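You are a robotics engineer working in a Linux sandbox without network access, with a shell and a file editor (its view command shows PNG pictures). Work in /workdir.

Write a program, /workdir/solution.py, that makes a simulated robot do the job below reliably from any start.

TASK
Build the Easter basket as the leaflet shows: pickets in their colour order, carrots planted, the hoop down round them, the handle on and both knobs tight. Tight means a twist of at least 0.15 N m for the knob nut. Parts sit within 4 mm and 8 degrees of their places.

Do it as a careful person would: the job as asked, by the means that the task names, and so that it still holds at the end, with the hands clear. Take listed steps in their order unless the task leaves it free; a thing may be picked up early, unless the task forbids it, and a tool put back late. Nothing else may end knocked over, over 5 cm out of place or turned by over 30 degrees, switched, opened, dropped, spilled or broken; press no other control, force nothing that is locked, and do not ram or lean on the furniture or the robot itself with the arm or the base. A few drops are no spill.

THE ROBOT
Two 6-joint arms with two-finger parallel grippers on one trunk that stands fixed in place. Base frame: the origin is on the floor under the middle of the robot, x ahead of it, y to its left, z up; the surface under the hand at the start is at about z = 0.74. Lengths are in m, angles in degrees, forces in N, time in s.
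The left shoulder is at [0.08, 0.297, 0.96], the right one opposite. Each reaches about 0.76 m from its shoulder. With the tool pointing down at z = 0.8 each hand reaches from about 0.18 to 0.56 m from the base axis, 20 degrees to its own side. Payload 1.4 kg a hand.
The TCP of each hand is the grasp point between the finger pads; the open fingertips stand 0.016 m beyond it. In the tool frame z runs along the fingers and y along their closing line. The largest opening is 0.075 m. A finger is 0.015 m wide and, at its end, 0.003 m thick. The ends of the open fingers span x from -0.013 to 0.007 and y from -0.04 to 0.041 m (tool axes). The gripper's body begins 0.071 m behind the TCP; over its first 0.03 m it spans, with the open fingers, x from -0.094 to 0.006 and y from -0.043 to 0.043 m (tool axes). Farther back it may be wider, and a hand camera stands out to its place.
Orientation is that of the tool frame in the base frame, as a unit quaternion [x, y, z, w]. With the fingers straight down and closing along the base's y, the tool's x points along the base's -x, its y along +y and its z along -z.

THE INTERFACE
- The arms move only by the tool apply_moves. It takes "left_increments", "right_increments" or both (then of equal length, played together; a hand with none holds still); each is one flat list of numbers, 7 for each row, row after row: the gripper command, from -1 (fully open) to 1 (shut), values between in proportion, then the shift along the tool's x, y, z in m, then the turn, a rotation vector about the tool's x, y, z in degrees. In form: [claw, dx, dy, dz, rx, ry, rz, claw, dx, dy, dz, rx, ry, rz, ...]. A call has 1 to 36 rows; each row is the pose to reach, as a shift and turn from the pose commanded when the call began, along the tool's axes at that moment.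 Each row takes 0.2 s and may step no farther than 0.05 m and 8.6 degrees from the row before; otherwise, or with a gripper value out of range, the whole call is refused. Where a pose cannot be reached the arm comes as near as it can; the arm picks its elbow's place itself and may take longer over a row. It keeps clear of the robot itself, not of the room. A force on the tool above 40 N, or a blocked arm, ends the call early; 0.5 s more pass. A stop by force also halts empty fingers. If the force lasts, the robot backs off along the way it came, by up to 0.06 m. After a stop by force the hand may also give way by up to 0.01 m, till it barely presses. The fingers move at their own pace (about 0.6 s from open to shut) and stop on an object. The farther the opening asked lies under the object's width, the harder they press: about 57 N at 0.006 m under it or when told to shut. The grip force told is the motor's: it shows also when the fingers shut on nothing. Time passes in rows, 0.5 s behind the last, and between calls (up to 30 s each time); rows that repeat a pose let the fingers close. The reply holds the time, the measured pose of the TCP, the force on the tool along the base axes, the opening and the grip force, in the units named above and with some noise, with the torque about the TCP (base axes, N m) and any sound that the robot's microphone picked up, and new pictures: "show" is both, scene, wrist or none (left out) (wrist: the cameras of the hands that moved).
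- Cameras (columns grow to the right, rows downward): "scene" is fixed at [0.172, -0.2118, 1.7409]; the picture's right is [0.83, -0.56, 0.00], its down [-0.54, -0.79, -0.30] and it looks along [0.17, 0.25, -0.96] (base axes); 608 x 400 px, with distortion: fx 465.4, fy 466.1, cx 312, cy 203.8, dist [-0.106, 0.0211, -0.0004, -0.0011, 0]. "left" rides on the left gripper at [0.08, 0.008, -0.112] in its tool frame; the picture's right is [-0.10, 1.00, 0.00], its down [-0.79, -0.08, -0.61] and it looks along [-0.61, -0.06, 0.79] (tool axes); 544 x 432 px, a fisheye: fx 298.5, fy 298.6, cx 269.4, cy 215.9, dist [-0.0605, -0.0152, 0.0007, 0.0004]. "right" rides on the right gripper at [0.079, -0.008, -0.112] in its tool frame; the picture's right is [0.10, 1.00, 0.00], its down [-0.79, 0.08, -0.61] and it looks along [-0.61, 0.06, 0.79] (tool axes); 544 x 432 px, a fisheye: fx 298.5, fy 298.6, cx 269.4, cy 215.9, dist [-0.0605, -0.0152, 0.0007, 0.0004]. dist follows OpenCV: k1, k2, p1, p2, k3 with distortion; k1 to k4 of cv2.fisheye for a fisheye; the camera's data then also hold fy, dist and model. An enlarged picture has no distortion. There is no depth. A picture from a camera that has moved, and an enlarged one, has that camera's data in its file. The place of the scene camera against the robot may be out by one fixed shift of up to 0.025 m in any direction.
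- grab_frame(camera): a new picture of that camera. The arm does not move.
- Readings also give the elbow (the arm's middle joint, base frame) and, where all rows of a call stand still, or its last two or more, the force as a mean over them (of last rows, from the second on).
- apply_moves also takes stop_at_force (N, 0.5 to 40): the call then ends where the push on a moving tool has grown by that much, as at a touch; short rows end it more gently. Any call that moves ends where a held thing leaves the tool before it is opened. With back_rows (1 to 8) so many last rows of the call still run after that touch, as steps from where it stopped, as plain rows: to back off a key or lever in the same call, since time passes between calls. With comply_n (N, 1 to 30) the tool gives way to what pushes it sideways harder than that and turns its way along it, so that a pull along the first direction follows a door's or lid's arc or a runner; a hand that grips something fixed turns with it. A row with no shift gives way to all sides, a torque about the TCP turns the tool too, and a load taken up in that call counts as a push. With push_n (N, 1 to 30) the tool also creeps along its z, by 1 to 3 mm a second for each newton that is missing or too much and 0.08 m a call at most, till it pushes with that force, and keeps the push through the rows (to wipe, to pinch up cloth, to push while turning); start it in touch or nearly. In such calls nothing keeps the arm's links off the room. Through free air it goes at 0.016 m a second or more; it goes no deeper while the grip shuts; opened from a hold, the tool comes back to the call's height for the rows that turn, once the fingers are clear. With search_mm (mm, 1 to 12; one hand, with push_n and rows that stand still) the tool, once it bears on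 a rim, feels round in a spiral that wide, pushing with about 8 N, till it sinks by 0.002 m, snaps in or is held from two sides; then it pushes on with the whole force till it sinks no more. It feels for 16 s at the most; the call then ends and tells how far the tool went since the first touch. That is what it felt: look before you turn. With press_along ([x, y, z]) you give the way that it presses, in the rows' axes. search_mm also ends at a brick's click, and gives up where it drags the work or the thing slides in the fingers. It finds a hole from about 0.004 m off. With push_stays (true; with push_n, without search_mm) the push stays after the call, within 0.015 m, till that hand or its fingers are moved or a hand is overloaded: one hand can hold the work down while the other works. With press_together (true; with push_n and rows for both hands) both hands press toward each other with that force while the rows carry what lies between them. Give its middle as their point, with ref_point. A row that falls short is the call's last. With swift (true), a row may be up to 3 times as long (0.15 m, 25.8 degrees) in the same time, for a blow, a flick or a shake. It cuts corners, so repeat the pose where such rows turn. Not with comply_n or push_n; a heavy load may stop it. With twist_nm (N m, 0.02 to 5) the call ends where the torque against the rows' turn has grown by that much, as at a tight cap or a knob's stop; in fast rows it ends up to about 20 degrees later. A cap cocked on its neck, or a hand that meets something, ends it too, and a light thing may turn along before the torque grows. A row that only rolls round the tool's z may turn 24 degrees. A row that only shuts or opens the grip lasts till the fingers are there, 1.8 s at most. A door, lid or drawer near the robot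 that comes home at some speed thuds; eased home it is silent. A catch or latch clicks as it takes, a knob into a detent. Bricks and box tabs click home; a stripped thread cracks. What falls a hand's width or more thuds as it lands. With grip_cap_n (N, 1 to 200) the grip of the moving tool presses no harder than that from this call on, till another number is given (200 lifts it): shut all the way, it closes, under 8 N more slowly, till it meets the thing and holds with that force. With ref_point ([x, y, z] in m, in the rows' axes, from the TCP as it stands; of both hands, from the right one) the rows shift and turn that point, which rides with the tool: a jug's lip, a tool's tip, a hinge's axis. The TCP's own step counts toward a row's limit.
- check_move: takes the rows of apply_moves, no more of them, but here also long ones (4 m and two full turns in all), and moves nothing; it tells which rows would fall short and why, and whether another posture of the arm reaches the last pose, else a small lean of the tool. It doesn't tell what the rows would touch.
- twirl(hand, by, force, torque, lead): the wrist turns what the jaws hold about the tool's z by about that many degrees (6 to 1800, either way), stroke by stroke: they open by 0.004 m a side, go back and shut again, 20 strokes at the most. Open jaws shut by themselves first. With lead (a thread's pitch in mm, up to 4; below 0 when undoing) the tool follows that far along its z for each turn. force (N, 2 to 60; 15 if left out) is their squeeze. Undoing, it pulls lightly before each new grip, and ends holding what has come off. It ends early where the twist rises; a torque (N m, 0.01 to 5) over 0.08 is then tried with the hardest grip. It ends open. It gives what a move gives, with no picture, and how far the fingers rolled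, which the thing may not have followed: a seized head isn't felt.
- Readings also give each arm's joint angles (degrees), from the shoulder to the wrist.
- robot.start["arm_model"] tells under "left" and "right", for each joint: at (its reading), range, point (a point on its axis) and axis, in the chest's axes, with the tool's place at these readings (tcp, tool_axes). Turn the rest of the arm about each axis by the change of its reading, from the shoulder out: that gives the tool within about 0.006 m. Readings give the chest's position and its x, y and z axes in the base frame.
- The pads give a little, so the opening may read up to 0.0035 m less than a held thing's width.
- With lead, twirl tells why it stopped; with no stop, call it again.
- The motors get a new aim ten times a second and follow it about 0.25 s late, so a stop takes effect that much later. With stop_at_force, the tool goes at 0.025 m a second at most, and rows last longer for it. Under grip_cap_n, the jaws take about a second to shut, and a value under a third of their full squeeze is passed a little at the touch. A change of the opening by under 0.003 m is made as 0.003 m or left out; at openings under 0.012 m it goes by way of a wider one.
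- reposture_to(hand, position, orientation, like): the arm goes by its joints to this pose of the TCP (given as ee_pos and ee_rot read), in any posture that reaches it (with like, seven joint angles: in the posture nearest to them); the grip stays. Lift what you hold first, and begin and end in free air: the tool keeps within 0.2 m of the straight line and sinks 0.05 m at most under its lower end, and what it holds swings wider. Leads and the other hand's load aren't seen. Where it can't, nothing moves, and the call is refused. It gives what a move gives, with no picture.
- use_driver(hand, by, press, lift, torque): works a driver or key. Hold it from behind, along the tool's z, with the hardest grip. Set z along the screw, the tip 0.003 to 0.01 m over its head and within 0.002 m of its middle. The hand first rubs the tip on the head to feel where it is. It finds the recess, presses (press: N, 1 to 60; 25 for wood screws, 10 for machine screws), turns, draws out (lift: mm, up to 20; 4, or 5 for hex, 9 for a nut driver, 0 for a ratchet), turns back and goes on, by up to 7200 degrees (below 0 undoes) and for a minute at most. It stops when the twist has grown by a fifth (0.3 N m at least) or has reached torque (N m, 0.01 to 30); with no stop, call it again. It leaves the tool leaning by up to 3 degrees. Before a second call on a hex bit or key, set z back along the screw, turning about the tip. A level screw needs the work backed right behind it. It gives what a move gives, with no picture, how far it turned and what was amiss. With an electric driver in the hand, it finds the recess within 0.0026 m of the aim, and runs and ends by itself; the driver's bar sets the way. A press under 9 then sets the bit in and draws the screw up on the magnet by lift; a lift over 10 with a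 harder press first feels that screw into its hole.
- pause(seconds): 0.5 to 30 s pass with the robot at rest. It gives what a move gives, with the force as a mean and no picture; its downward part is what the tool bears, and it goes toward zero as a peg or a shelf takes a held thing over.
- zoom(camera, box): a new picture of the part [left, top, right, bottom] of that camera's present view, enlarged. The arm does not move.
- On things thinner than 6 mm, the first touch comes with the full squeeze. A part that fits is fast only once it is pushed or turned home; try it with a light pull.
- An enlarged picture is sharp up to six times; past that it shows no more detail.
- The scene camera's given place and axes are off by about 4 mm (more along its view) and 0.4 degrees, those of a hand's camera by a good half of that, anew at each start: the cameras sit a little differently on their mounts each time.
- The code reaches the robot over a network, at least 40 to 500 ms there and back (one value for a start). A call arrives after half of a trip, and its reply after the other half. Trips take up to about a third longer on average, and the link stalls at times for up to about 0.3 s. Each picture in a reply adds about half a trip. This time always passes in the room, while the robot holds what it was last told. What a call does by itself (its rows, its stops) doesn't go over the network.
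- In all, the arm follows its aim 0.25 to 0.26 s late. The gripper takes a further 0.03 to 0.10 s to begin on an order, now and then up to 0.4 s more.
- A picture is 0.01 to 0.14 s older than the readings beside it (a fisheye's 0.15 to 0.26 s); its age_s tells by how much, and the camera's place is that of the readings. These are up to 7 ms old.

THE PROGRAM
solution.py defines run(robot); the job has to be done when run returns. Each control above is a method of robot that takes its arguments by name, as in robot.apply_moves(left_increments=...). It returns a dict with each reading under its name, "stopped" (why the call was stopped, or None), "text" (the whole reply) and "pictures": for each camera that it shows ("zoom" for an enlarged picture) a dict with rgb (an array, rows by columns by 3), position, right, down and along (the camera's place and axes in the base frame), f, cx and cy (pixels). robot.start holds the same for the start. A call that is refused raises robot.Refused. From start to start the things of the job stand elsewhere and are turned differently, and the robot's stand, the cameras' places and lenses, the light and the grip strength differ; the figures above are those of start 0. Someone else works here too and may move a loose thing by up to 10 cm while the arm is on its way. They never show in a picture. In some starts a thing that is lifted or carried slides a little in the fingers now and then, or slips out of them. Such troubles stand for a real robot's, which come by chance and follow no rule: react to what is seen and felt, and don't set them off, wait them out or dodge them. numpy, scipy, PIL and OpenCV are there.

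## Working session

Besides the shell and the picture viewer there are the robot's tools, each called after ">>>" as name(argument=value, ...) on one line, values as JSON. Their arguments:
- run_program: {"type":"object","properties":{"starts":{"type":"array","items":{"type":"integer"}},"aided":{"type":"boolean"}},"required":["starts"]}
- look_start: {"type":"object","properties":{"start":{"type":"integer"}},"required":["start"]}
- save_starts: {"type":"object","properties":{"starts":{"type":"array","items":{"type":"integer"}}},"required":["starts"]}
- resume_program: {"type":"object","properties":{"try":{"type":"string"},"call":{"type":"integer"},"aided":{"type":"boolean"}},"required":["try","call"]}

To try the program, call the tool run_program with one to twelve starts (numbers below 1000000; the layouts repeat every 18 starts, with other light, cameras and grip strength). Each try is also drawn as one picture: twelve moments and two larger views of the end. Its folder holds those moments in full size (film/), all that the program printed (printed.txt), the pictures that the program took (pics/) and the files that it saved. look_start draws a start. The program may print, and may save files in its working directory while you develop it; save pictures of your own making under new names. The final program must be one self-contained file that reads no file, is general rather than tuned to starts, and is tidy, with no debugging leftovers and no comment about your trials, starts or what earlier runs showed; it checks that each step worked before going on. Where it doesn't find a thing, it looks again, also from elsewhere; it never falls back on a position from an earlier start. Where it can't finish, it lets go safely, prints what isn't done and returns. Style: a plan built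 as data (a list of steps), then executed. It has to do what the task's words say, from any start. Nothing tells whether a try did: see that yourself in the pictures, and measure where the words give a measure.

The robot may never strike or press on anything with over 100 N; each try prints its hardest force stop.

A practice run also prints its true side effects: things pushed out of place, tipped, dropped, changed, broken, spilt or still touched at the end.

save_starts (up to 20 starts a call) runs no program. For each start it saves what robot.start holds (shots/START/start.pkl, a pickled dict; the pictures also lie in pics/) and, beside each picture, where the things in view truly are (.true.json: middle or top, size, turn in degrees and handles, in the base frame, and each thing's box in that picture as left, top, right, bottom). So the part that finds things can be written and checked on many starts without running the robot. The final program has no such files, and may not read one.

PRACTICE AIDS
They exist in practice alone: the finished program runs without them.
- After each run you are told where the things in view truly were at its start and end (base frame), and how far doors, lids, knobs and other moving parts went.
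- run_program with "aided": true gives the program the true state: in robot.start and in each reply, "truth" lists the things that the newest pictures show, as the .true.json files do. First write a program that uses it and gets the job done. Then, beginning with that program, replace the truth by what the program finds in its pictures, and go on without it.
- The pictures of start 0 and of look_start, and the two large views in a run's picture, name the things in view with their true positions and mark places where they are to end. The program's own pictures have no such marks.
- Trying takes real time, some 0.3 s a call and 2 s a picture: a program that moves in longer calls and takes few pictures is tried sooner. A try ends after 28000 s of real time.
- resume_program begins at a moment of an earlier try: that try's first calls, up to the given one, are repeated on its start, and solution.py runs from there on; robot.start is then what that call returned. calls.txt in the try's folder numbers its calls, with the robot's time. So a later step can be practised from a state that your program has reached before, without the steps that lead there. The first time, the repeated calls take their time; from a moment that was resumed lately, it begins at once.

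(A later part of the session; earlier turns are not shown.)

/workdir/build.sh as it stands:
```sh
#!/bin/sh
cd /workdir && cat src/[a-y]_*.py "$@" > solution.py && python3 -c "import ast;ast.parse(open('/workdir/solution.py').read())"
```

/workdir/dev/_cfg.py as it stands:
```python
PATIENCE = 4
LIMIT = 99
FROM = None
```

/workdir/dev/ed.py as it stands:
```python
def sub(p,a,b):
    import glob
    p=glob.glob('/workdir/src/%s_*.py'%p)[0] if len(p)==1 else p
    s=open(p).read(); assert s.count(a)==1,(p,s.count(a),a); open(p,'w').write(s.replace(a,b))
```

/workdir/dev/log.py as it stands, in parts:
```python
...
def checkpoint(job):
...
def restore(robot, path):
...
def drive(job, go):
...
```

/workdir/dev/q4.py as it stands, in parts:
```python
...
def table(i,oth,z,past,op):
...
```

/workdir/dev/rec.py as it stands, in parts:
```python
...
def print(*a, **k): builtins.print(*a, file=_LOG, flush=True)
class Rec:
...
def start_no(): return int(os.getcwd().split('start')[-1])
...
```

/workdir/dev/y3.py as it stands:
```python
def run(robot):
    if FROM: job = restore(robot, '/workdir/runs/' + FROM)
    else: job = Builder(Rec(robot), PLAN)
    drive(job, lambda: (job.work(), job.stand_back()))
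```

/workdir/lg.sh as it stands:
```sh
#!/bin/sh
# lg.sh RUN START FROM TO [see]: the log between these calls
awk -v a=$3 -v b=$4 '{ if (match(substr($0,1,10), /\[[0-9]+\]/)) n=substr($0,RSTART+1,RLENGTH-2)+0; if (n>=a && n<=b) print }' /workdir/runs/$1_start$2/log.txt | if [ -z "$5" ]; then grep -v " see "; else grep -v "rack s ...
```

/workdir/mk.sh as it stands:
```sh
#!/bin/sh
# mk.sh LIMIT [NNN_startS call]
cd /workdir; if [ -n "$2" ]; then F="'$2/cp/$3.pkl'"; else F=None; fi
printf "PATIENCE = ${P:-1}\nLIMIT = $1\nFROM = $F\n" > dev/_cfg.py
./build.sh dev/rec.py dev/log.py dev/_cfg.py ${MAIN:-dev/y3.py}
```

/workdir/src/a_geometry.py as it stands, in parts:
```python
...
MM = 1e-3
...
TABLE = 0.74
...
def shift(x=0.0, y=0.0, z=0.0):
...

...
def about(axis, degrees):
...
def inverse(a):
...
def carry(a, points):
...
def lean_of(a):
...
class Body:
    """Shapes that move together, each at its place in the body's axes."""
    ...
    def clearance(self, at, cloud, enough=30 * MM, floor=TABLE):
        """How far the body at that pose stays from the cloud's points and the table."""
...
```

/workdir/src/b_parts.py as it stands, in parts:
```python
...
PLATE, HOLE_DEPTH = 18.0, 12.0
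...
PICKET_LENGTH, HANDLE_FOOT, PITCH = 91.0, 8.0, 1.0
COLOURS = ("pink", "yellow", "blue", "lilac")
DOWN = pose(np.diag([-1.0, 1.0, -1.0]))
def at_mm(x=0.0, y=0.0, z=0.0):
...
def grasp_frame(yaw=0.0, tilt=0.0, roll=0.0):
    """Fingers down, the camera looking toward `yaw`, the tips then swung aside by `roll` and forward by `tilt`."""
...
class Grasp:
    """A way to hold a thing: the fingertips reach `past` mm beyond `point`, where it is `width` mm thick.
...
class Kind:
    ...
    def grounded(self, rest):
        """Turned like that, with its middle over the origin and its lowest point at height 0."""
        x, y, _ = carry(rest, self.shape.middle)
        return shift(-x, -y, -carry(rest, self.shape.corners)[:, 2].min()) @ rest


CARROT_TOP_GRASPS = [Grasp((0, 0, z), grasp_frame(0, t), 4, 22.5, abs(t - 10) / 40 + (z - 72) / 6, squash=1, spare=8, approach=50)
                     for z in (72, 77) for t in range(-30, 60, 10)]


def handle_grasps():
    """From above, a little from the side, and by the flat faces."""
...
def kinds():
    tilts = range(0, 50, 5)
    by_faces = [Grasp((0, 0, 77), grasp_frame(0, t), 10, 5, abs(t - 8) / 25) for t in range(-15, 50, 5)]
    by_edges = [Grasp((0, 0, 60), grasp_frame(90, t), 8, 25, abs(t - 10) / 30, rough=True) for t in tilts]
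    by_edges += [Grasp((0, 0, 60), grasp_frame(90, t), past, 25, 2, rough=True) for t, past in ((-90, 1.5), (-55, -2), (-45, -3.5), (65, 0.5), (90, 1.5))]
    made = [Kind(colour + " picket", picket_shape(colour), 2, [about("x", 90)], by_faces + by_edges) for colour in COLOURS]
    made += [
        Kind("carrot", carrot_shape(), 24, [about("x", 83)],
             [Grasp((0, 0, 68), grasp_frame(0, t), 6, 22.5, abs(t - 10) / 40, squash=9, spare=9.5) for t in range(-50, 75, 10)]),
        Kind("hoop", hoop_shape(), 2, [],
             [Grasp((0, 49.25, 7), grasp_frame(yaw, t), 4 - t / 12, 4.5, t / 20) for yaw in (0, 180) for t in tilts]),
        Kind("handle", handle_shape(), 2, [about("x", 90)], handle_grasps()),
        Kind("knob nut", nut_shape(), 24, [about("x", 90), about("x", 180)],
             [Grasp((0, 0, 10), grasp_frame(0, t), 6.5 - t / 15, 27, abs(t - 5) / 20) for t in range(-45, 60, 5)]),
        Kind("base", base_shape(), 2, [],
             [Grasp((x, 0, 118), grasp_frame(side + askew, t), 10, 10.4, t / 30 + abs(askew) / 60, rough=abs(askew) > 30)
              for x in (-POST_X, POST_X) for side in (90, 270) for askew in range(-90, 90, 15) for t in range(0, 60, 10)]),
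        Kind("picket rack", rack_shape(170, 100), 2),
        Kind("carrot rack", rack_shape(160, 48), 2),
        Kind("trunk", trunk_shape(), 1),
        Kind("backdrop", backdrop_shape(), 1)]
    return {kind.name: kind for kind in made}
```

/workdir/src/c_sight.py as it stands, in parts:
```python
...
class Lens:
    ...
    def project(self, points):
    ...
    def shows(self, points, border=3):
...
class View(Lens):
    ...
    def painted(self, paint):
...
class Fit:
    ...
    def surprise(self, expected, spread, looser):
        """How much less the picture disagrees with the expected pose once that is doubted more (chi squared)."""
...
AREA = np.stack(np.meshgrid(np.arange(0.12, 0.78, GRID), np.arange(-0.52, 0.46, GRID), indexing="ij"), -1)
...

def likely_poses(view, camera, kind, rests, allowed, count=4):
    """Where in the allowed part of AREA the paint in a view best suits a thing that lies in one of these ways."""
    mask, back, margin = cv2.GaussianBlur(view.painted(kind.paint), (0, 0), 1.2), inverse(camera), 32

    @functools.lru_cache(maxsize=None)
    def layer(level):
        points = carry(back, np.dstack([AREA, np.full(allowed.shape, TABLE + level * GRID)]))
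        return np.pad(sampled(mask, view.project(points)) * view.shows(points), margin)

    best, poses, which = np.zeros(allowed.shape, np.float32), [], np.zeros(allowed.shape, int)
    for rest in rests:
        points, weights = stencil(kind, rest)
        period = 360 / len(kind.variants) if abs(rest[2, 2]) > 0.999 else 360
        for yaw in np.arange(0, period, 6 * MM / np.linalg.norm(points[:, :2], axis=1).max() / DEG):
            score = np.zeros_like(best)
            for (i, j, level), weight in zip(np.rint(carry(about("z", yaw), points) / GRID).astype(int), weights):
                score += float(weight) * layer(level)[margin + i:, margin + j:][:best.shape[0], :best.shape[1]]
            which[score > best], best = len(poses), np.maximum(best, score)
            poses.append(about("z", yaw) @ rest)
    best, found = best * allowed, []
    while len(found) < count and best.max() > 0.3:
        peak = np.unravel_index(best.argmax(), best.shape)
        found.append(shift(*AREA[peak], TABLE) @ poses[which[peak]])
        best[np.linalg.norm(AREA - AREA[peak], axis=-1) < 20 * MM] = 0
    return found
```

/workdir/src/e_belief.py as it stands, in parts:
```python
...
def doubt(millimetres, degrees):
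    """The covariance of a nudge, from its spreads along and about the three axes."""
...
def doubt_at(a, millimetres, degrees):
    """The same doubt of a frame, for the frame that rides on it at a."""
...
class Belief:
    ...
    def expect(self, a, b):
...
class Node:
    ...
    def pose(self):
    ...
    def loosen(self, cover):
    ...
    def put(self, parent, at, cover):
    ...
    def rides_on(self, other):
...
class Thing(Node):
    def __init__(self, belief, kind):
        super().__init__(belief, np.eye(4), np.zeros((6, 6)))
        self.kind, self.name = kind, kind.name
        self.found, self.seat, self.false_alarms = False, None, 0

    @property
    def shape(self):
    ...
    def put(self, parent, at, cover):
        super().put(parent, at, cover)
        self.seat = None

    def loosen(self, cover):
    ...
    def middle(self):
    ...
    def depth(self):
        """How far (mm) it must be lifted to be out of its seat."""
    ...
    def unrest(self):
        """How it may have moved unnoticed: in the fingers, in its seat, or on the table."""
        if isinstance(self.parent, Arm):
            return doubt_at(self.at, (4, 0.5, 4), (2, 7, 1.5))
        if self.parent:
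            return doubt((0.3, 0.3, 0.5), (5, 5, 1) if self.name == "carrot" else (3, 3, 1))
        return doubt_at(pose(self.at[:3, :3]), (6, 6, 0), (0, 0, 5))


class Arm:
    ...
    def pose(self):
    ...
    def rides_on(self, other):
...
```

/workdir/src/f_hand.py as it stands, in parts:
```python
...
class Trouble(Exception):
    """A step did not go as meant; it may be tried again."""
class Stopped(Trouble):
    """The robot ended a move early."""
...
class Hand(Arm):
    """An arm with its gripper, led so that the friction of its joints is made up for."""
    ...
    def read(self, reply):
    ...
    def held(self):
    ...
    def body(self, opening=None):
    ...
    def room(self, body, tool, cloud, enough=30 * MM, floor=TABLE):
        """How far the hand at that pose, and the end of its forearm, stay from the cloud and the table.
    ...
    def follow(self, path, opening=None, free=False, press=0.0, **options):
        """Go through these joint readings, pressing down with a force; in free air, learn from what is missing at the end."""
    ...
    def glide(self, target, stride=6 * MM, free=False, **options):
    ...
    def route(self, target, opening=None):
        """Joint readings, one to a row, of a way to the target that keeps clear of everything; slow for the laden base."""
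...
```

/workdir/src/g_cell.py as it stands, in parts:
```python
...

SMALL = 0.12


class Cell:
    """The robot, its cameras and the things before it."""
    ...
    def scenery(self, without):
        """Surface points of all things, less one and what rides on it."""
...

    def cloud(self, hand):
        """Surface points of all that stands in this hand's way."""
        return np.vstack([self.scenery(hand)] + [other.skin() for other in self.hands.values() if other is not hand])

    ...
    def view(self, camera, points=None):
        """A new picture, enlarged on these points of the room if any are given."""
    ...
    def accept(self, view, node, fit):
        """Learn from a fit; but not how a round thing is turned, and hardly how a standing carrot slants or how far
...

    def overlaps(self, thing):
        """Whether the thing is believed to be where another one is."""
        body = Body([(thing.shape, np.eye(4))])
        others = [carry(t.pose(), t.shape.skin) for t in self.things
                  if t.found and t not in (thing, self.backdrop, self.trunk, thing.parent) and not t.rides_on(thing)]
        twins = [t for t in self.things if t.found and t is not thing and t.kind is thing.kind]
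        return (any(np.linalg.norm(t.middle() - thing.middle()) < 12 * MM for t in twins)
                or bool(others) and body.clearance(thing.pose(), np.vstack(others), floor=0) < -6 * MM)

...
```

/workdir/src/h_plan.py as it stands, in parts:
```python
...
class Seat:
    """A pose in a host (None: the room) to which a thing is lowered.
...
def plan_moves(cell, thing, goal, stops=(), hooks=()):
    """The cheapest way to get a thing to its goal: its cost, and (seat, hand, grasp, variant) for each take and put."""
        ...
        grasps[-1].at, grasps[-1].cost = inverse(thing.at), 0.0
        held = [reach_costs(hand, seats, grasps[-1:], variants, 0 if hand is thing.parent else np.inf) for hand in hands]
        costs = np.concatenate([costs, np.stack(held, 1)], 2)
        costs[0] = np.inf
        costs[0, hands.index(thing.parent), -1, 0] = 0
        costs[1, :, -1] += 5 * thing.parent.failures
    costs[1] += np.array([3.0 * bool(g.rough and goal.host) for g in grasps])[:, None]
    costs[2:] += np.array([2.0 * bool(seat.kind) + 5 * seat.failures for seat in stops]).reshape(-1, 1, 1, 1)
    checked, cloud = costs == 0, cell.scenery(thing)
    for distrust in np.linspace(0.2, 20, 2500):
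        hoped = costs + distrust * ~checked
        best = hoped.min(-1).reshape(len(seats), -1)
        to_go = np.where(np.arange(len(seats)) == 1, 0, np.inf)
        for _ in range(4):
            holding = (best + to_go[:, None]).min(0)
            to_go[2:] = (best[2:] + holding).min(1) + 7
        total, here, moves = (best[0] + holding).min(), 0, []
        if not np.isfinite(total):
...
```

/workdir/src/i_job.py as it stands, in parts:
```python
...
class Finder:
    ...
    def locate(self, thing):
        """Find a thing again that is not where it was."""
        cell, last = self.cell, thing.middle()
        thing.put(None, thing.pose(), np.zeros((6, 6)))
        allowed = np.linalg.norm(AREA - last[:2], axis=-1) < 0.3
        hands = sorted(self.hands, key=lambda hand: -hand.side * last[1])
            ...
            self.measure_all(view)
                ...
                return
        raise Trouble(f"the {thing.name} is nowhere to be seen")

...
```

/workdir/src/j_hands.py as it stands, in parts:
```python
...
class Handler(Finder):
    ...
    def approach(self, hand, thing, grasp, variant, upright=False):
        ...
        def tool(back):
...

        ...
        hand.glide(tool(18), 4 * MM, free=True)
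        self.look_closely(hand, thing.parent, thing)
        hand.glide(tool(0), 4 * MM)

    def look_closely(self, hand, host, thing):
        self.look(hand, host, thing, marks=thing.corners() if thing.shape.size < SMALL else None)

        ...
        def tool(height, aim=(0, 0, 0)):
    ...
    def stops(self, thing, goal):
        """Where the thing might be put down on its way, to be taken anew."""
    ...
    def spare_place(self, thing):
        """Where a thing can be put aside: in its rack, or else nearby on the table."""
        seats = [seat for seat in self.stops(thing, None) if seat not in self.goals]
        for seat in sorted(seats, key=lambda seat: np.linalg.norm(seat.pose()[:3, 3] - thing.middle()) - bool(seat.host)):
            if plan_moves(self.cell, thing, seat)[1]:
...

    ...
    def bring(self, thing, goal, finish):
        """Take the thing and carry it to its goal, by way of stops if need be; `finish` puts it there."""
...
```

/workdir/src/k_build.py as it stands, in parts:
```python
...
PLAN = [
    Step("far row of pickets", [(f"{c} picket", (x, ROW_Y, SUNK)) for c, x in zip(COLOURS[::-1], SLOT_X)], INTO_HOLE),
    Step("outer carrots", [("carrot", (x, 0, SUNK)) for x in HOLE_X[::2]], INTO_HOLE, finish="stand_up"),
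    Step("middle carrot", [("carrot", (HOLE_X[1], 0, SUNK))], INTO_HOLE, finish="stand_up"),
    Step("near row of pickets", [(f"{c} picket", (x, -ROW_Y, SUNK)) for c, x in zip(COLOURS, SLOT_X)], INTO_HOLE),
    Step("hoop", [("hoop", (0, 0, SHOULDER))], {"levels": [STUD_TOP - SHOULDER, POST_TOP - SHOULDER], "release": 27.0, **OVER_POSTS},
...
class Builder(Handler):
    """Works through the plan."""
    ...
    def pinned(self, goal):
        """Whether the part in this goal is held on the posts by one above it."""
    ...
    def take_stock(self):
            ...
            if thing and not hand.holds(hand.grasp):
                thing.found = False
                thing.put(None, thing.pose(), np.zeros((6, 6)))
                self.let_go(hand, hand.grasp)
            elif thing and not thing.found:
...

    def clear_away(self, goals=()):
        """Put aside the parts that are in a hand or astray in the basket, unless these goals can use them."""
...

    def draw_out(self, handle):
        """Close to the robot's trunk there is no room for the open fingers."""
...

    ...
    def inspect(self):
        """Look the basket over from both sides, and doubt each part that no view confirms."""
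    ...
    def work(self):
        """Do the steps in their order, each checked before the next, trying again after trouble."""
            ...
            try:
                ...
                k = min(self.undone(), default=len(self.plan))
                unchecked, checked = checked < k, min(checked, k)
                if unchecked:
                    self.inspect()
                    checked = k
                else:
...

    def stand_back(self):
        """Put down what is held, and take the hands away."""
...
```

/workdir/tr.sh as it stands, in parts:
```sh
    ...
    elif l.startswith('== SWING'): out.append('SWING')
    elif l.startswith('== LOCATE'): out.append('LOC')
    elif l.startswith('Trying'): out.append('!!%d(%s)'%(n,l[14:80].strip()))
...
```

View /workdir/v/a.png

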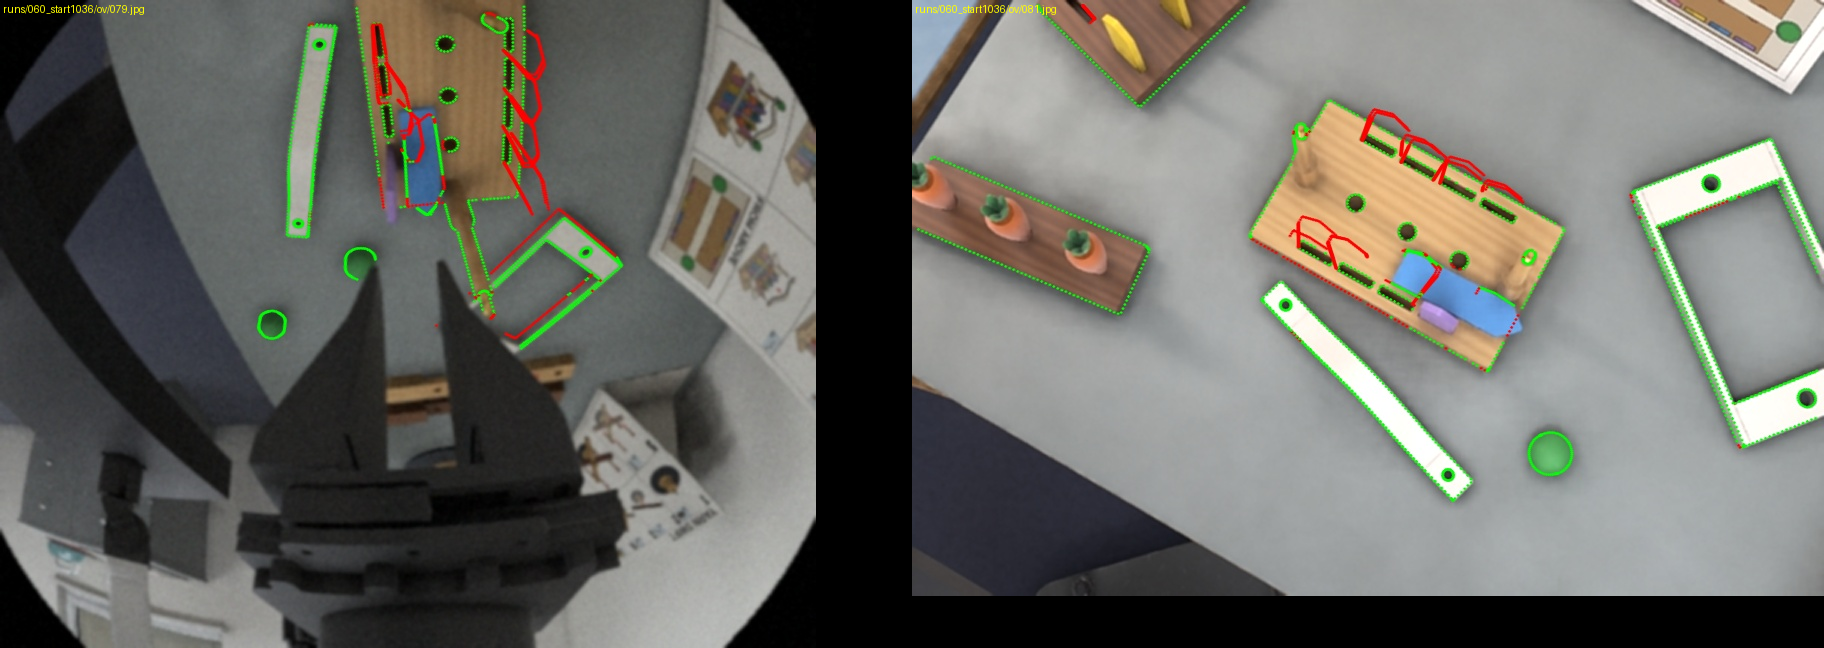

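```bash
cd /workdir && mkdir -p bak/ctx13a && cp src/*.py bak/ctx13a/ && cat > /tmp/e1.py <<'EOF'
import sys; sys.path.insert(0,'dev')
from ed import sub
sub('b', '''        return shift(-x, -y, -carry(rest, self.shape.corners)[:, 2].min()) @ rest
''', '''        return shift(-x, -y, -carry(rest, self.shape.corners)[:, 2].min()) @ rest

    def tumbles(self):
        """The ways in which it may lie or lean after a fall, in one list for each height that may bear it."""
        turns = [about("x", a) @ about("z", b) for a in np.arange(0, 181, 22.5) for b in (0, 90)[:2 - self.round]]
        heights = (0, PLATE) if self.shape.size < SMALL else (0, 45, 90)
        return [[at_mm(z=z) @ self.grounded(turned) for turned in turns] for z in heights]
''')
sub('b', '''COLOURS = (''', '''SMALL = 0.12
COLOURS = (''')
sub('g', '''SMALL = 0.12


''', '')
sub('b', '''    by_edges += [Grasp((0, 0, 60), grasp_frame(90, t), past, 25, 2, rough=True) for t, past in ((-90, 1.5), (-55, -2), (-45, -3.5), (65, 0.5), (90, 1.5))]
''', '''    by_edges += [Grasp((0, 0, z), grasp_frame(90, t), past, 25, 2 + abs(z - 60) / 40, spare=spare, rough=True)
                 for z, spare in ((60, 14), (40, 10), (15, 10), (70, 8))
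                 for t, past in ((-125, -2), (-90, 1.5), (-55, -2), (-45, -3.5), (65, 0.5), (90, 1.5), (115, 0.5))]
''')
sub('c', '''def likely_poses(view, camera, kind, rests, allowed, count=4):
    """Where in the allowed part of AREA the paint in a view best suits a thing that lies in one of these ways."""
    mask, back, margin = cv2.GaussianBlur(view.painted(kind.paint), (0, 0), 1.2), inverse(camera), 32
''', '''def likely_poses(view, camera, paint, kind, rests, allowed, count=4):
    """Where in the allowed part of AREA the paint in a view best suits a thing that lies in one of these ways."""
    mask, back, margin = cv2.GaussianBlur(paint, (0, 0), 1.2), inverse(camera), 32
''')
sub('e', '''        self.found, self.seat, self.false_alarms = False, None, 0
''', '''        self.found, self.fallen, self.askew, self.seat, self.false_alarms = False, False, False, None, 0
''')
sub('e', '''        super().put(parent, at, cover)
        self.seat = None
''', '''        super().put(parent, at, cover)
        self.seat, self.askew = None, False
''')
sub('e', '''        """How it may have moved unnoticed: in the fingers, in its seat, or on the table."""
''', '''        """How it may have moved unnoticed: in the fingers, in its seat, on other things, or on the table."""
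''')
sub('e', '''        return doubt_at(pose(self.at[:3, :3]), (6, 6, 0), (0, 0, 5))
''', '''        return doubt(5, 9) if self.askew else doubt_at(pose(self.at[:3, :3]), (6, 6, 0), (0, 0, 5))
''')
s=open('src/g_cell.py').read()
s=s[:s.index('    def overlaps(')]+'''    def contact(self, thing):
        """How far the thing is believed to be from the nearest other one, or the table; below 0 if it is sunk in."""
        def apart(a, b):
            return Body([(a.shape, np.eye(4))]).clearance(a.pose(), carry(b.pose(), b.shape.skin), floor=0)

        others = [t for t in self.things if t.found and t not in (thing, thing.parent, self.backdrop, self.trunk)]
        if any(t.kind is thing.kind and np.linalg.norm(t.middle() - thing.middle()) < 12 * MM for t in others):
            return -np.inf
        gaps = [min(apart(thing, t), apart(t, thing)) for t in others if not t.rides_on(thing)]
        return min([thing.corners()[:, 2].min() - TABLE, *gaps])

    def unexplained(self, view, thing):
        """How much of the thing's paint each pixel shows, but for that of other things."""
        paint, back = view.painted(thing.kind.paint).copy(), inverse(self.cameras[view.camera].pose())
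        for other in self.things:
            for solid in other.shape.solids if other.found and other is not thing else ():
                corners = carry(back @ other.pose(), solid.corners)
                if solid.paint == thing.kind.paint and view.shows(corners).any():
                    cv2.fillConvexPoly(paint, cv2.convexHull(np.rint(view.project(corners)).astype(np.int32)), 0)
        return paint

    def guesses(self, view, thing, allowed, rests, seats):
        """Where a thing may be: on the table, in or part of the way into a seat, or askew if it has fallen."""
        paint, before = self.unexplained(view, thing), thing.pose()
        for k, ways in enumerate([rests] + thing.kind.tumbles() * thing.fallen):
            for at in likely_poses(view, self.cameras[view.camera].pose(), paint, thing.kind, ways, allowed):
                yield None, max(at @ thing.kind.variants, key=lambda turned: (turned * before)[:3, :3].sum()), k > 0
        for seat in seats:
            for z in np.arange(0, max(seat.levels), 6) if seat.host.found else ():
                yield seat, seat.at @ at_mm(z=z), False

    def suppose(self, thing, seat, at, askew):
        """Believe a guess, with the doubt that goes with it."""
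        if seat:
            thing.put(seat.host, at, doubt((0.4, 0.4, 3 if at[2, 3] > seat.at[2, 3] else 0), 0))
            thing.loosen(thing.unrest())
        else:
            thing.put(None, at, doubt(10, 15) if askew else doubt_at(pose(at[:3, :3]), (60, 60, 0.2), (0.05, 0.05, 30)))
        thing.seat, thing.askew = seat, askew

    def spot(self, view, thing, allowed, rests, seats=()):
        """Look for a thing all over a view."""
        camera, best, before = self.cameras[view.camera], (0.74, None), thing.pose()
        for seat, at, askew in list(self.guesses(view, thing, allowed, rests, seats)):
            self.suppose(thing, seat, at, askew)
            spread = self.belief.expect(camera, thing)[1] if seat else doubt_at(pose(at[:3, :3]), (4, 4, 6), (1.5, 1.5, 4))
            if askew:
                spread = doubt_at(shift(*thing.shape.middle), 7, 12)
            fit = self.fit(view, thing, thing.shape, spread)
            if askew:
                at = camera.pose() @ fit.place
                self.suppose(thing, seat, at, askew)
            merit = fit.share * min(1, 0.5 + fit.seen) + (0.02 + 0.02 * (at[2, 3] <= seat.at[2, 3]) if seat else -0.07 * askew)
            if (fit.count >= 25 and merit > best[0] and -4.5 * MM - 2 * MM * askew < self.contact(thing) < (8 * MM if askew else 1)
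                    and fit.surprise(*self.belief.expect(camera, thing), doubt(100, 30)) < 30):
                best = merit, fit, seat, at, askew
        thing.put(None, before, np.zeros((6, 6)))
        if best[1]:
            self.suppose(thing, *best[2:])
            self.accept(view, thing, best[1])
            thing.found = True
        return thing.found
'''
open('src/g_cell.py','w').write(s)
sub('i', '''        raise Trouble(f"the {thing.name} is nowhere to be seen")''', '''        thing.fallen = bool(thing.kind.grasps) and thing is not self.base
        raise Trouble(f"the {thing.name} is nowhere to be seen")''')
sub('k', '''                thing.found = False
                thing.put(None, thing.pose(), np.zeros((6, 6)))
''', '''                thing.found, thing.fallen = False, thing is not self.base
                thing.put(None, thing.pose(), np.zeros((6, 6)))
''')
EOF
python3 /tmp/e1.py; sed -n 1,94p src/e_belief.py; cat dev/log.py | head -120
```

```text
# ---------------------------------------------------------------- what is believed

def doubt(millimetres, degrees):
    """The covariance of a nudge, from its spreads along and about the three axes."""
    return np.diag(np.r_[np.broadcast_to(millimetres, 3) * MM, np.broadcast_to(degrees, 3) * DEG] ** 2)


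def seen_from(a):
    """Turns a nudge of a frame into the nudge of the frame that rides on it at a."""
    back, (x, y, z) = a[:3, :3].T, a[:3, 3]
    return np.block([[back, back @ np.array([[0, z, -y], [-z, 0, x], [y, -x, 0]])], [np.zeros((3, 3)), back]])


def doubt_at(a, millimetres, degrees):
    """The same doubt of a frame, for the frame that rides on it at a."""
    return seen_from(a) @ doubt(millimetres, degrees) @ seen_from(a).T


class Belief:
    """One Kalman filter over the errors of the arms, the cameras and all things."""

    def __init__(self):
        self.cover, self.members = np.zeros((0, 0)), []

    def enrol(self, member, cover):
        start = len(self.cover)
        self.cover = block_diag(self.cover, cover)
        self.members.append(member)
        return slice(start, len(self.cover))

    def relation(self, a, b):
        """The pose of b in a (None: the room), and how it hangs on the errors."""
        if a is None:
            return b.pose(), b.slope()
        place = inverse(a.pose()) @ b.pose()
        return place, b.slope() - seen_from(place) @ a.slope()

    def expect(self, a, b):
        place, slope = self.relation(a, b)
        return place, slope @ self.cover @ slope.T

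    def learn(self, a, b, place, information, pull=np.zeros(6)):
        """Take in that b is at `place` in a."""
        total = np.zeros(len(self.cover))
        for _ in range(3):
            now, slope = self.relation(a, b)
            shared = self.cover @ slope.T
            gain = shared @ np.linalg.inv(information @ slope @ shared + np.eye(6))
            step = gain @ (information @ (gap(now, place) + slope @ total) + pull) - total
            total += step
            for member in self.members:
                member.correct(step[member.block])
        self.cover = self.cover - gain @ information @ shared.T
        self.cover = (self.cover + self.cover.T) / 2


class Node:
    """A frame that is believed to be at `at` in its parent."""

    def __init__(self, belief, at, cover, parent=None):
        self.belief, self.at, self.parent = belief, at, parent
        self.block = belief.enrol(self, cover)

    def pose(self):
        return self.parent.pose() @ self.at if self.parent else self.at

    def slope(self):
        slope = seen_from(self.at) @ self.parent.slope() if self.parent else np.zeros((6, len(self.belief.cover)))
        slope[:, self.block] += np.eye(6)
        return slope

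    def correct(self, step):
        self.at = nudged(self.at, step)

    def loosen(self, cover):
        self.belief.cover[self.block, self.block] += cover

    def put(self, parent, at, cover):
        self.parent, self.at = parent, at
        self.belief.cover[self.block] = self.belief.cover[:, self.block] = 0
        self.loosen(cover)

    def pass_to(self, parent):
        """Ride on another parent from now on, without moving."""
        at, slope = self.belief.relation(parent, self)
        change = np.eye(len(self.belief.cover))
        change[self.block] = slope
        self.belief.cover = change @ self.belief.cover @ change.T
        self.parent, self.at = parent, at

    def rides_on(self, other):
        return self.parent is not None and (self.parent is other or self.parent.rides_on(other))

def status(hand, tag, target=None):
    r = hand.cell.robot.last
    e = '' if target is None else 'err %s' % np.r_[(hand.pose()[:3, 3] - target[:3, 3]) / MM, gap(target, hand.pose())[3:] / DEG].round(1)
    print('[%d] t%.0f' % (hand.cell.robot.n, r['clock']), hand.name[0], tag, e, 'F', hand.force, 'M', hand.moment, 'w %.1f' % hand.width, hand.squeeze)
def _wrap(cls, name, before=None, after=None):
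    old = getattr(cls, name)
    def new(self, *a, **k):
        if before: before(self, *a, **k)
        out = old(self, *a, **k)
        if after: after(self, *a, **k)
        return out
    setattr(cls, name, new)
def _gd(g):
    R = g.at[:3, :3] @ DOWN[:3, :3].T
    return 'tilt %.0f%s' % (lean_of(R), ' rough' * g.rough)
_wrap(Hand, 'glide', after=lambda h, t, *a, **k: status(h, 'glide z%.1f' % (t[2, 3] / MM - 740), t))
_wrap(Hand, 'travel', after=lambda h, t, *a, **k: status(h, 'travel %s' % t[:3, 3].round(3), t))
_wrap(Hand, 'grip', after=lambda h, o, **k: status(h, 'grip %.0f' % o))
_wrap(Handler, 'take', before=lambda s, h, t, g, v: print('== TAKE', h.name, t.name, _gd(g), t.pose()[:3, 3].round(3)))
_wrap(Handler, 'lower', before=lambda s, h, t, seat, v: print('== LOWER', h.name, t.name, seat.host and seat.host.name, seat.pose()[:3, 3].round(3)),
      after=lambda s, h, t, seat, v: print('   miss', np.round(seat.miss(t), 1)))
_wrap(Hand, 'sweep', after=lambda h, t, *a, **k: status(h, 'sweep %d' % len(t), t[-1]))
_wrap(Handler, 'stroke', after=lambda s, h, t, d: print('   stroke', d, 'h %.1f' % t.seat.miss(t).height, 'base', (s.base.pose()[:2, 3] / MM).round(1), '%.1f' % yaw_of(s.base.pose())))
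_wrap(Handler, 'approach', before=lambda s, h, t, g, v, **k: t.seat and t.seat.spin and print('== TIGHTEN', h.name, _gd(g)))
_na = Seat.next_aim
def _next_aim(s, blocked):
    a = _na(s, blocked)
    if blocked: print('   BLOCKED', len(blocked), blocked[-1].round(1), 'aim', a.round(1))
    return a
Seat.next_aim = _next_aim
_wrap(Builder, 'inspect', before=lambda s, **k: print('== INSPECT'), after=lambda s, **k: print('   worst', np.abs([g.miss(t) for g, t in s.fitted.items()]).max(0).round(1), 'carrots', [round(g.miss(t).lean, 1) for g, t in s.fitted.items() if t in s.carrots], np.round([s.overhang(p) for p in s.pickets], 1) if len(s.fitted) == 11 else ''))
_wrap(Handler, 'straighten', before=lambda s, t: print('== NUDGE', t.name, '%.1f' % (-t.seat.miss(t).lean if t in s.carrots else s.overhang(t))), after=lambda s, t: print('   now %.1f' % s.overhang(t)))
_wrap(Handler, 'swing_out', before=lambda s, t: print('== SWING', t.middle().round(3), '%.0f' % yaw_of(t.pose())), after=lambda s, t: print('   swung to', t.middle().round(3), '%.0f' % yaw_of(t.pose())))
_wrap(Hand, 'sidestep', before=lambda h: print('== SIDESTEP'))
_cw = Finder.call_witness
def _call_witness(s, *a):
    h = _cw(s, *a)
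    if not h: print('== NO WITNESS')
    return h
Finder.call_witness = _call_witness
_wrap(Finder, 'locate', before=lambda s, t: print('== LOCATE', t.name, t.middle().round(3)), after=lambda s, t: print('   found at', t.middle().round(3), 'lean %.0f' % lean_of(t.pose())))
class _P(pickle.Pickler):
    def persistent_id(s, o):
        if isinstance(o, Rec): return 'Rec!'
        if isinstance(o, type) and globals().get(o.__name__) is o and o.__module__ == Cell.__module__: return o.__name__
class _Any:
    def __new__(c, *a): return object.__new__(c)
class _U(pickle.Unpickler):
    def persistent_load(s, n): return None if n == 'Rec!' else _Any if n == 'Step' else globals()[n]
def checkpoint(job):
    os.makedirs('cp', exist_ok=True)
    with open('cp/%d.pkl' % job.cell.robot.n, 'wb') as f: _P(f).dump((job, job.cell.robot.n))
    print('CHECKPOINT', job.cell.robot.n, 'fitted', len(job.fitted), 'real %.0f' % (time.time() - job.cell.robot.t0))
def restore(robot, path):
    job, n = _U(open(path, 'rb')).load(); job.cell.robot = Rec(robot); job.cell.robot.n = n
    fresh = kinds()
    for name, kind in job.cell.kinds.items(): kind.__dict__.update(fresh[name].__dict__)
    for t in job.cell.things: t.__dict__.pop('shape', None)
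    job.cell.trunk.at = at_mm(-10, 0, 5)
    job.plan = PLAN; job.troubles = 0
    for t in job.cell.things: t.__dict__.setdefault('false_alarms', 0)
    for step, seats in zip(PLAN, job.seats):
        for (_, at), seat in zip(step.parts, seats):
            dz = at[2] * MM - seat.at[2, 3]; seat.at[2, 3] += dz
            seat.__init__(seat.host, seat.at, kind=seat.kind, **step.seat)
            if abs(dz) > 1e-6 and seat in job.fitted: job.settle(job.fitted[seat], seat)
    for seat in job.rack_slots + job.rack_holes: seat.__init__(seat.host, seat.at, seat.levels)
    for h in job.hands:
        h.load = h.burden()
        if h.grasp is not None and h.held(): h.grasp = min(h.held().kind.grasps, key=lambda g: abs(g.at - h.grasp.at).sum())
    return job
class Enough(Exception): pass
LIMIT = 99
def _adv(job, k):
    checkpoint(job)
    if len(job.fitted) >= LIMIT: raise Enough
_wrap(Builder, 'advance', before=_adv, after=lambda j, k: print('FITTED', *[(t.name, np.round(g.miss(t), 1)) for g, t in list(j.fitted.items())[-1:]]))
def drive(job, go):
    try: go()
    except Enough: pass
    except Exception: builtins.print(traceback.format_exc()[-700:])
    r = job.cell.robot
    builtins.print('fitted', len(job.fitted), 'calls', r.n, 'real %.0f busy %.0f' % (time.time() - r.t0, r.busy))
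```

```bash
cd /workdir && cat > /tmp/e2.py <<'EOF'
import sys; sys.path.insert(0,'dev')
from ed import sub
sub('g', '''            thing.put(None, at, doubt(10, 15) if askew else doubt_at(pose(at[:3, :3]), (60, 60, 0.2), (0.05, 0.05, 30)))
''', '''            thing.put(None, at, doubt_at(shift(*-thing.shape.middle), 7, 12) if askew
                      else doubt_at(pose(at[:3, :3]), (60, 60, 0.2), (0.05, 0.05, 30)))
''')
sub('g', '''            spread = self.belief.expect(camera, thing)[1] if seat else doubt_at(pose(at[:3, :3]), (4, 4, 6), (1.5, 1.5, 4))
            if askew:
                spread = doubt_at(shift(*thing.shape.middle), 7, 12)
''', '''            spread = self.belief.expect(camera, thing)[1] if seat or askew else doubt_at(pose(at[:3, :3]), (4, 4, 6), (1.5, 1.5, 4))
''')
sub('e', '''        return doubt(5, 9) if self.askew else doubt_at(pose(self.at[:3, :3]), (6, 6, 0), (0, 0, 5))
''', '''        if self.askew:
            return doubt_at(shift(*-self.shape.middle), 4, 8)
        return doubt_at(pose(self.at[:3, :3]), (6, 6, 0), (0, 0, 5))
''')
sub('h', '''    checked, cloud = costs == 0, cell.scenery(thing)
''', '''    checked, cloud = costs == 0, cell.hindrances(thing)
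''')
sub('g', '''    def cloud(self, hand):''', '''    def hindrances(self, thing):
        """Surface points of all that is in the way of taking a thing; the fingertips may graze what it has fallen on."""
        return self.scenery(thing) - (0, 0, 3 * MM * thing.askew)

    def cloud(self, hand):''')
sub('j', '''        self.look_closely(hand, thing.parent, thing)
        hand.glide(tool(0), 4 * MM)
''', '''        self.look_closely(hand, thing.parent, thing)
        if thing.askew and hand.room(hand.body(), tool(0), self.cell.hindrances(thing), floor=TABLE - 3 * MM) < 0:
            raise Trouble(f"the {thing.name} lies otherwise than it seemed")
        hand.glide(tool(0), 4 * MM)
''')
sub('j', '''        seats = [seat for seat in self.stops(thing, None) if seat not in self.goals]
''', '''        fallen = [t.middle()[:2] for t in self.cell.things if t.askew and t is not thing]
        seats = [seat for seat in self.stops(thing, None)
                 if seat not in self.goals and all(np.linalg.norm(seat.pose()[:2, 3] - at) > 0.09 for at in fallen)]
''')
sub('k', '''    def draw_out(self, handle):''', '''    def dig_out(self, thing):
        """Put aside a thing that has fallen onto others, or else the nearest part that may be keeping the fingers from it."""
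        def distance(part):
            return cKDTree(carry(thing.pose(), thing.shape.skin)).query(carry(part.pose(), part.shape.skin))[0].min()

        parts = [t for t in self.cell.things if t.seat and not (t.seat.spin or self.pinned(t.seat)) and distance(t) < 0.12]
        for part in sorted([thing] + parts, key=distance):
            if plan_moves(self.cell, part, Seat(None, part.pose(), [part.depth()]))[1]:
                return self.bring(part, self.spare_place(part), self.place)
        raise Trouble(f"the {thing.name} lies where it cannot be taken")

    def draw_out(self, handle):''')
sub('k', '''                if unchecked:
                    self.inspect()
''', '''                askew = [thing for thing in self.cell.things if thing.askew]
                if askew:
                    self.clear_away()
                    self.dig_out(askew[0])
                elif unchecked:
                    self.inspect()
''')
sub('k', '''                unchecked, checked = checked < k, min(checked, k)
''', '''                unchecked, checked = checked < k, min(checked, k)
''')
EOF
python3 /tmp/e2.py
python3 - <<'EOF'
import re
s=open('/workdir/dev/log.py').read()
s=s.replace("for t in job.cell.things: t.__dict__.setdefault('false_alarms', 0)","for t in job.cell.things:\n        for k in ('false_alarms', 'fallen', 'askew'): t.__dict__.setdefault(k, 0)")
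s=s.replace("'lean %.0f' % lean_of(t.pose())))\nclass _P","'lean %.0f' % lean_of(t.pose()), 'askew' * t.askew, 'low %.1f' % (t.corners()[:, 2].min() / MM - 740)))\n_wrap(Builder, 'dig_out', before=lambda s, t: (checkpoint(s), print('== DIG', t.name)))\nclass _P")
open('/workdir/dev/log.py','w').write(s)
EOF
ls dev/y*.py; cat dev/y7.py; sed -n 1,60p dev/rec.py; P=5 ./mk.sh 2 060_start1036 61
```

```text
dev/y1.py
dev/y2.py
dev/y3.py
dev/y4.py
dev/y5.py
dev/y6.py
dev/y7.py
def run(robot):
    job = restore(robot, '/workdir/runs/' + FROM)
    def go():
        job.inspect()
        c = max(job.carrots, key=lambda c: c.seat.miss(c).lean); seat = c.seat
        _, hand, grasp, variant = plan_touch(job.cell, c, CARROT_TOP_GRASPS)
        job.approach(hand, c, grasp, variant, upright=True)
        marks = carry(seat.pose(), block((-30, 30), (-30, 30), (0, 110)) * MM)
        w = job.call_witness(hand, carry(seat.pose(), [(0, 0, 0.09)]))
        def snap(tag):
            for h in filter(None, (hand, w)):
                v = job.cell.view(h.name, marks)
                cv2.imwrite('s_%s_%s.png' % (h.name, tag), np.clip(v.rgb[..., ::-1] * 1.25, 0, 255).astype(np.uint8))
        snap('0')
        hand.grip(grasp.shut); snap('1')
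        hand.glide(seat.pose() @ variant @ grasp.at, 1.5 * MM); snap('2')
        with contextlib.suppress(Stopped): hand.grip(23.5)
        snap('3')
        hand.grip(30); snap('4')
        job.withdraw(hand, grasp); snap('5')
    drive(job, go)


# ---- dev harness
import pickle, time, traceback, os, json, glob
np.set_printoptions(precision=3, suppress=True, linewidth=170)
U6 = np.r_[[MM] * 3, [DEG] * 3]
import builtins
_LOG = open('log.txt', 'w')
def print(*a, **k): builtins.print(*a, file=_LOG, flush=True)
class Rec:
    def __init__(s, robot):
        s.r, s.start, s.Refused, s.n, s.t0, s.busy = robot, robot.start, robot.Refused, 0, time.time(), 0
        s.f = open('rec.pkl', 'wb'); pickle.dump(('start', {}, robot.start), s.f); s.truth = robot.start.get('truth'); s.last = robot.start
    def __getattr__(s, m):
        if m.startswith('__'): raise AttributeError(m)
        def call(**kw):
            t = time.time(); s.n += 1
            r = getattr(s.r, m)(**kw); s.busy += time.time() - t
            pickle.dump((m, kw, r), s.f); s.f.flush()
            if r.get('truth'): s.truth = r['truth']
            if 'clock' in r and 'left_ee_pos' in r: s.last = r
            odd = [l for l in r['text'].split('\n') if l and not l.startswith(('clock', 'left', 'right', 'chest', 'every row'))]
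            if r.get('stopped') or (odd and m not in ('zoom', 'grab_frame')): print('   [%d] %s' % (s.n, m), r.get('stopped'), ' | '.join(odd)[:400])
            return r
        return call
    def __reduce__(s): return (int, (0,))
def dump_fit(cell, view, node, shape, fit, before):
    name = getattr(node, 'name', '?')
    g = gap(before, fit.place) / U6
    print('   [%d] see %s %s share %.2f/%.2f n %d moved %s' % (cell.robot.n, view.camera[0], name, fit.share, fit.fair, fit.count, g.round(1)))
    if hasattr(fit, 'outline'):
        if not hasattr(view, 'im'): view.im = cv2.resize(np.clip(view.rgb * 1.25, 0, 255).astype(np.uint8), None, fx=1.5, fy=1.5, interpolation=cv2.INTER_CUBIC)
        for p, l in zip(fit.outline.pixel, fit.like.max(1)):
            cv2.circle(view.im, tuple((((p + .5) * 1.5 - .5) * 16).round().astype(int).tolist()), 12, (0, 255, 0) if l > .4 else (255, 0, 0), -1, cv2.LINE_AA, 4)
        os.makedirs('ov', exist_ok=True); cv2.imwrite('ov/%03d.jpg' % cell.robot.n, view.im[..., ::-1])
_fit = Cell.fit
def _logged_fit(self, view, node, shape, *a, **k):
    before = self.belief.expect(self.cameras[view.camera], node)[0]
    fit = _fit(self, view, node, shape, *a, **k)
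    if fit.count >= 15 and (node not in self.hands.values() or fit.share < .7): dump_fit(self, view, node, shape, fit, before)
    return fit
Cell.fit = _logged_fit
def true_things(s):
    T = {}
    for f in glob.glob(f'/workdir/shots/{s % 18}/pics/*.true.json'):
        for t in json.load(open(f))['things']: T[t['name'], tuple(t['centre'])] = t
    return list(T.values())
def start_no(): return int(os.getcwd().split('start')[-1])
def compare(cell, s):
    T = true_things(s); out = []
    for t in cell.things:
        c = [np.array(u['centre']) for u in T if u['name'].endswith(t.name)]
        if c: out.append((t.name, round(min(np.linalg.norm(t.middle() - u) for u in c) / MM, 1) if t.found else None))
    return out
```

>>> resume_program(try="060_start1036", call=61)

```text
start 1036: the program ran to its end; ended at 153 s after 23 calls; force stops 0; side effects: none; picture: runs/061_start1036/film.png
truly, at the start (base frame, m): basket base middle [0.545, 0.052, 0.816], turned -57.0 degrees; pink picket middle [0.604, 0.276, 0.791], turned -105.0 degrees; yellow picket middle [0.548, 0.237, 0.791], turned -105.0 degrees; blue picket middle [0.519, 0.299, 0.791], turned -105.0 degrees; lilac picket middle [0.647, 0.264, 0.791], turned -105.0 degrees; lilac picket middle [0.591, 0.226, 0.791], turned -105.0 degrees; blue picket middle [0.562, 0.287, 0.791], turned -105.0 degrees; yellow picket middle [0.506, 0.248, 0.791], turned -105.0 degrees; pink picket middle [0.633, 0.214, 0.791], turned -105.0 degrees; felt carrot middle [0.359, 0.303, 0.798], turned -83.0 degrees; felt carrot middle [0.366, 0.248, 0.798], turned -83.0 degrees; felt carrot middle [0.372, 0.192, 0.798], turned -83.0 degrees; basket hoop middle [0.575, -0.201, 0.747], turned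 50.0 degrees; basket handle middle [0.389, -0.004, 0.757], turned 73.0 degrees; knob nut middle [0.307, -0.196, 0.752], turned 85.0 degrees; knob nut middle [0.411, -0.13, 0.752], turned -145.0 degrees
truly, at the end (base frame, m): basket base middle [0.493, 0.023, 0.816], turned -90.0 degrees; pink picket middle [0.605, 0.276, 0.791], turned -105.0 degrees; yellow picket middle [0.549, 0.237, 0.791], turned -105.0 degrees; blue picket middle [0.448, 0.008, 0.792], turned -90.0 degrees; lilac picket middle [0.647, 0.264, 0.791], turned -105.0 degrees; lilac picket middle [0.447, -0.024, 0.791], turned -90.0 degrees; blue picket middle [0.562, 0.287, 0.791], turned -105.0 degrees; yellow picket middle [0.506, 0.248, 0.791], turned -105.0 degrees; pink picket middle [0.634, 0.214, 0.791], turned -105.0 degrees; felt carrot middle [0.359, 0.303, 0.798], turned -83.0 degrees; felt carrot middle [0.366, 0.248, 0.798], turned -83.0 degrees; felt carrot middle [0.372, 0.192, 0.798], turned -83.0 degrees; basket hoop middle [0.575, -0.201, 0.747], turned 50.0 degrees; basket handle middle [0.389, -0.004, 0.757], turned 73.0 degrees; knob nut middle [0.307, -0.196, 0.752], turned 85.0 degrees; knob nut middle [0.411, -0.13, 0.752], turned -145.0 degrees
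fitted 2 calls 84 real 55 busy 53
```

```bash
cd /workdir && cat > dev/y8.py <<'EOF'
def run(robot):
    job = restore(robot, '/workdir/runs/' + FROM)
    for t in job.pickets:
        if not t.parent: t.found, t.fallen = False, True
    drive(job, lambda: (job.work(), job.stand_back()))
EOF
cat > dev/y9.py <<'EOF'
# practice only: let held parts go in mid-carry
_travel = Hand.travel
DROPS = {}
def _dropping(h, target, opening=None):
    t = h.held()
    key = t and t.name.split()[-1]
    if t and DROPS.get(key) and not t.fallen and target[2, 3] < 0.97:
        part = DROPS[key].pop(0)
        if part is not None:
            path = h.route(target, opening); n = max(1, int(len(path) * part))
            h.follow(path[:n]); print('== DROP', t.name, t.middle().round(3))
            o = h.opening; h.follow(path[n:n + 1] or path[-1:], h.grasp.open + 10); h.opening = o
            raise Stopped('injected drop')
    return _travel(h, target, opening)
Hand.travel = _dropping
def run(robot):
    if FROM: job = restore(robot, '/workdir/runs/' + FROM)
    else: job = Builder(Rec(robot), PLAN)
    rng = np.random.default_rng(start_no() + SEED)
    for key, n, p in (('picket', 12, .3), ('carrot', 5, .4), ('hoop', 1, .6), ('handle', 1, .6), ('nut', 3, .4)):
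        if key in WHICH: DROPS[key] = [rng.uniform(0.05, 1) if rng.random() < p * RATE else None for _ in range(n)]
    print(DROPS)
    drive(job, lambda: (job.work(), job.stand_back()))
SEED, RATE, WHICH = 0, 1, ('picket', 'carrot', 'hoop', 'handle', 'nut')
EOF
sed -i "s/    elif l.startswith('== LOCATE'): out.append('LOC')/    elif l.startswith('== LOCATE'): out.append('LOC')\n    elif l.startswith('== DIG'): out.append('DIG')\n    elif l.startswith('   found at') and 'askew' in l: out.append('askew')/" tr.sh
P=5 MAIN=dev/y8.py ./mk.sh 2 060_start1036 81
```

```text
(no output)
```

>>> resume_program(try="060_start1036", call=81)

```text
start 1036: the program ran to its end; ended at 151 s after 1 calls; force stops 0; side effects: none; picture: runs/062_start1036/film.png
truly, at the start (base frame, m): basket base middle [0.545, 0.052, 0.816], turned -57.0 degrees; pink picket middle [0.604, 0.276, 0.791], turned -105.0 degrees; yellow picket middle [0.548, 0.237, 0.791], turned -105.0 degrees; blue picket middle [0.519, 0.299, 0.791], turned -105.0 degrees; lilac picket middle [0.647, 0.264, 0.791], turned -105.0 degrees; lilac picket middle [0.591, 0.226, 0.791], turned -105.0 degrees; blue picket middle [0.562, 0.287, 0.791], turned -105.0 degrees; yellow picket middle [0.506, 0.248, 0.791], turned -105.0 degrees; pink picket middle [0.633, 0.214, 0.791], turned -105.0 degrees; felt carrot middle [0.359, 0.303, 0.798], turned -83.0 degrees; felt carrot middle [0.366, 0.248, 0.798], turned -83.0 degrees; felt carrot middle [0.372, 0.192, 0.798], turned -83.0 degrees; basket hoop middle [0.575, -0.201, 0.747], turned 50.0 degrees; basket handle middle [0.389, -0.004, 0.757], turned 73.0 degrees; knob nut middle [0.307, -0.196, 0.752], turned 85.0 degrees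; knob nut middle [0.411, -0.13, 0.752], turned -145.0 degrees
truly, at the end (base frame, m): basket base middle [0.493, 0.023, 0.816], turned -90.0 degrees; pink picket middle [0.605, 0.276, 0.791], turned -105.0 degrees; yellow picket middle [0.549, 0.237, 0.791], turned -105.0 degrees; blue picket middle [0.45, 0.002, 0.803], turned -94.0 degrees; lilac picket middle [0.647, 0.264, 0.791], turned -105.0 degrees; lilac picket middle [0.447, -0.026, 0.792], turned -90.0 degrees; blue picket middle [0.562, 0.287, 0.791], turned -105.0 degrees; yellow picket middle [0.506, 0.248, 0.791], turned -105.0 degrees; pink picket middle [0.634, 0.214, 0.791], turned -105.0 degrees; felt carrot middle [0.359, 0.303, 0.798], turned -83.0 degrees; felt carrot middle [0.366, 0.248, 0.798], turned -83.0 degrees; felt carrot middle [0.372, 0.192, 0.798], turned -83.0 degrees; basket hoop middle [0.575, -0.201, 0.747], turned 50.0 degrees; basket handle middle [0.389, -0.004, 0.757], turned 73.0 degrees; knob nut middle [0.307, -0.196, 0.752], turned 85.0 degrees; knob nut middle [0.411, -0.13, 0.752], turned -145.0 degrees
fitted 1 calls 82 real 83 busy 1
```

```bash
cd /workdir && ./tr.sh 062; ./lg.sh 062 1036 0 120 | head -60
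```

```text
062_start1036: LOC !!82(no way to bring the blue picket.) !!82(no way to bring the blue picket.) !!82(no way to bring the blue picket.) !!82(no way to bring the blue picket.) !!82(no way to bring the blue picket.) | calls 82
== LOCATE blue picket [0.47 -0.003 0.785]
 found at [0.45 -0.003 0.792] lean 9 low 4.8
CHECKPOINT 82 fitted 1 real 4
Trying again: no way to bring the blue picket.
CHECKPOINT 82 fitted 1 real 19
Trying again: no way to bring the blue picket.
CHECKPOINT 82 fitted 1 real 35
Trying again: no way to bring the blue picket.
CHECKPOINT 82 fitted 1 real 51
Trying again: no way to bring the blue picket.
CHECKPOINT 82 fitted 1 real 67
Trying again: no way to bring the blue picket.
```

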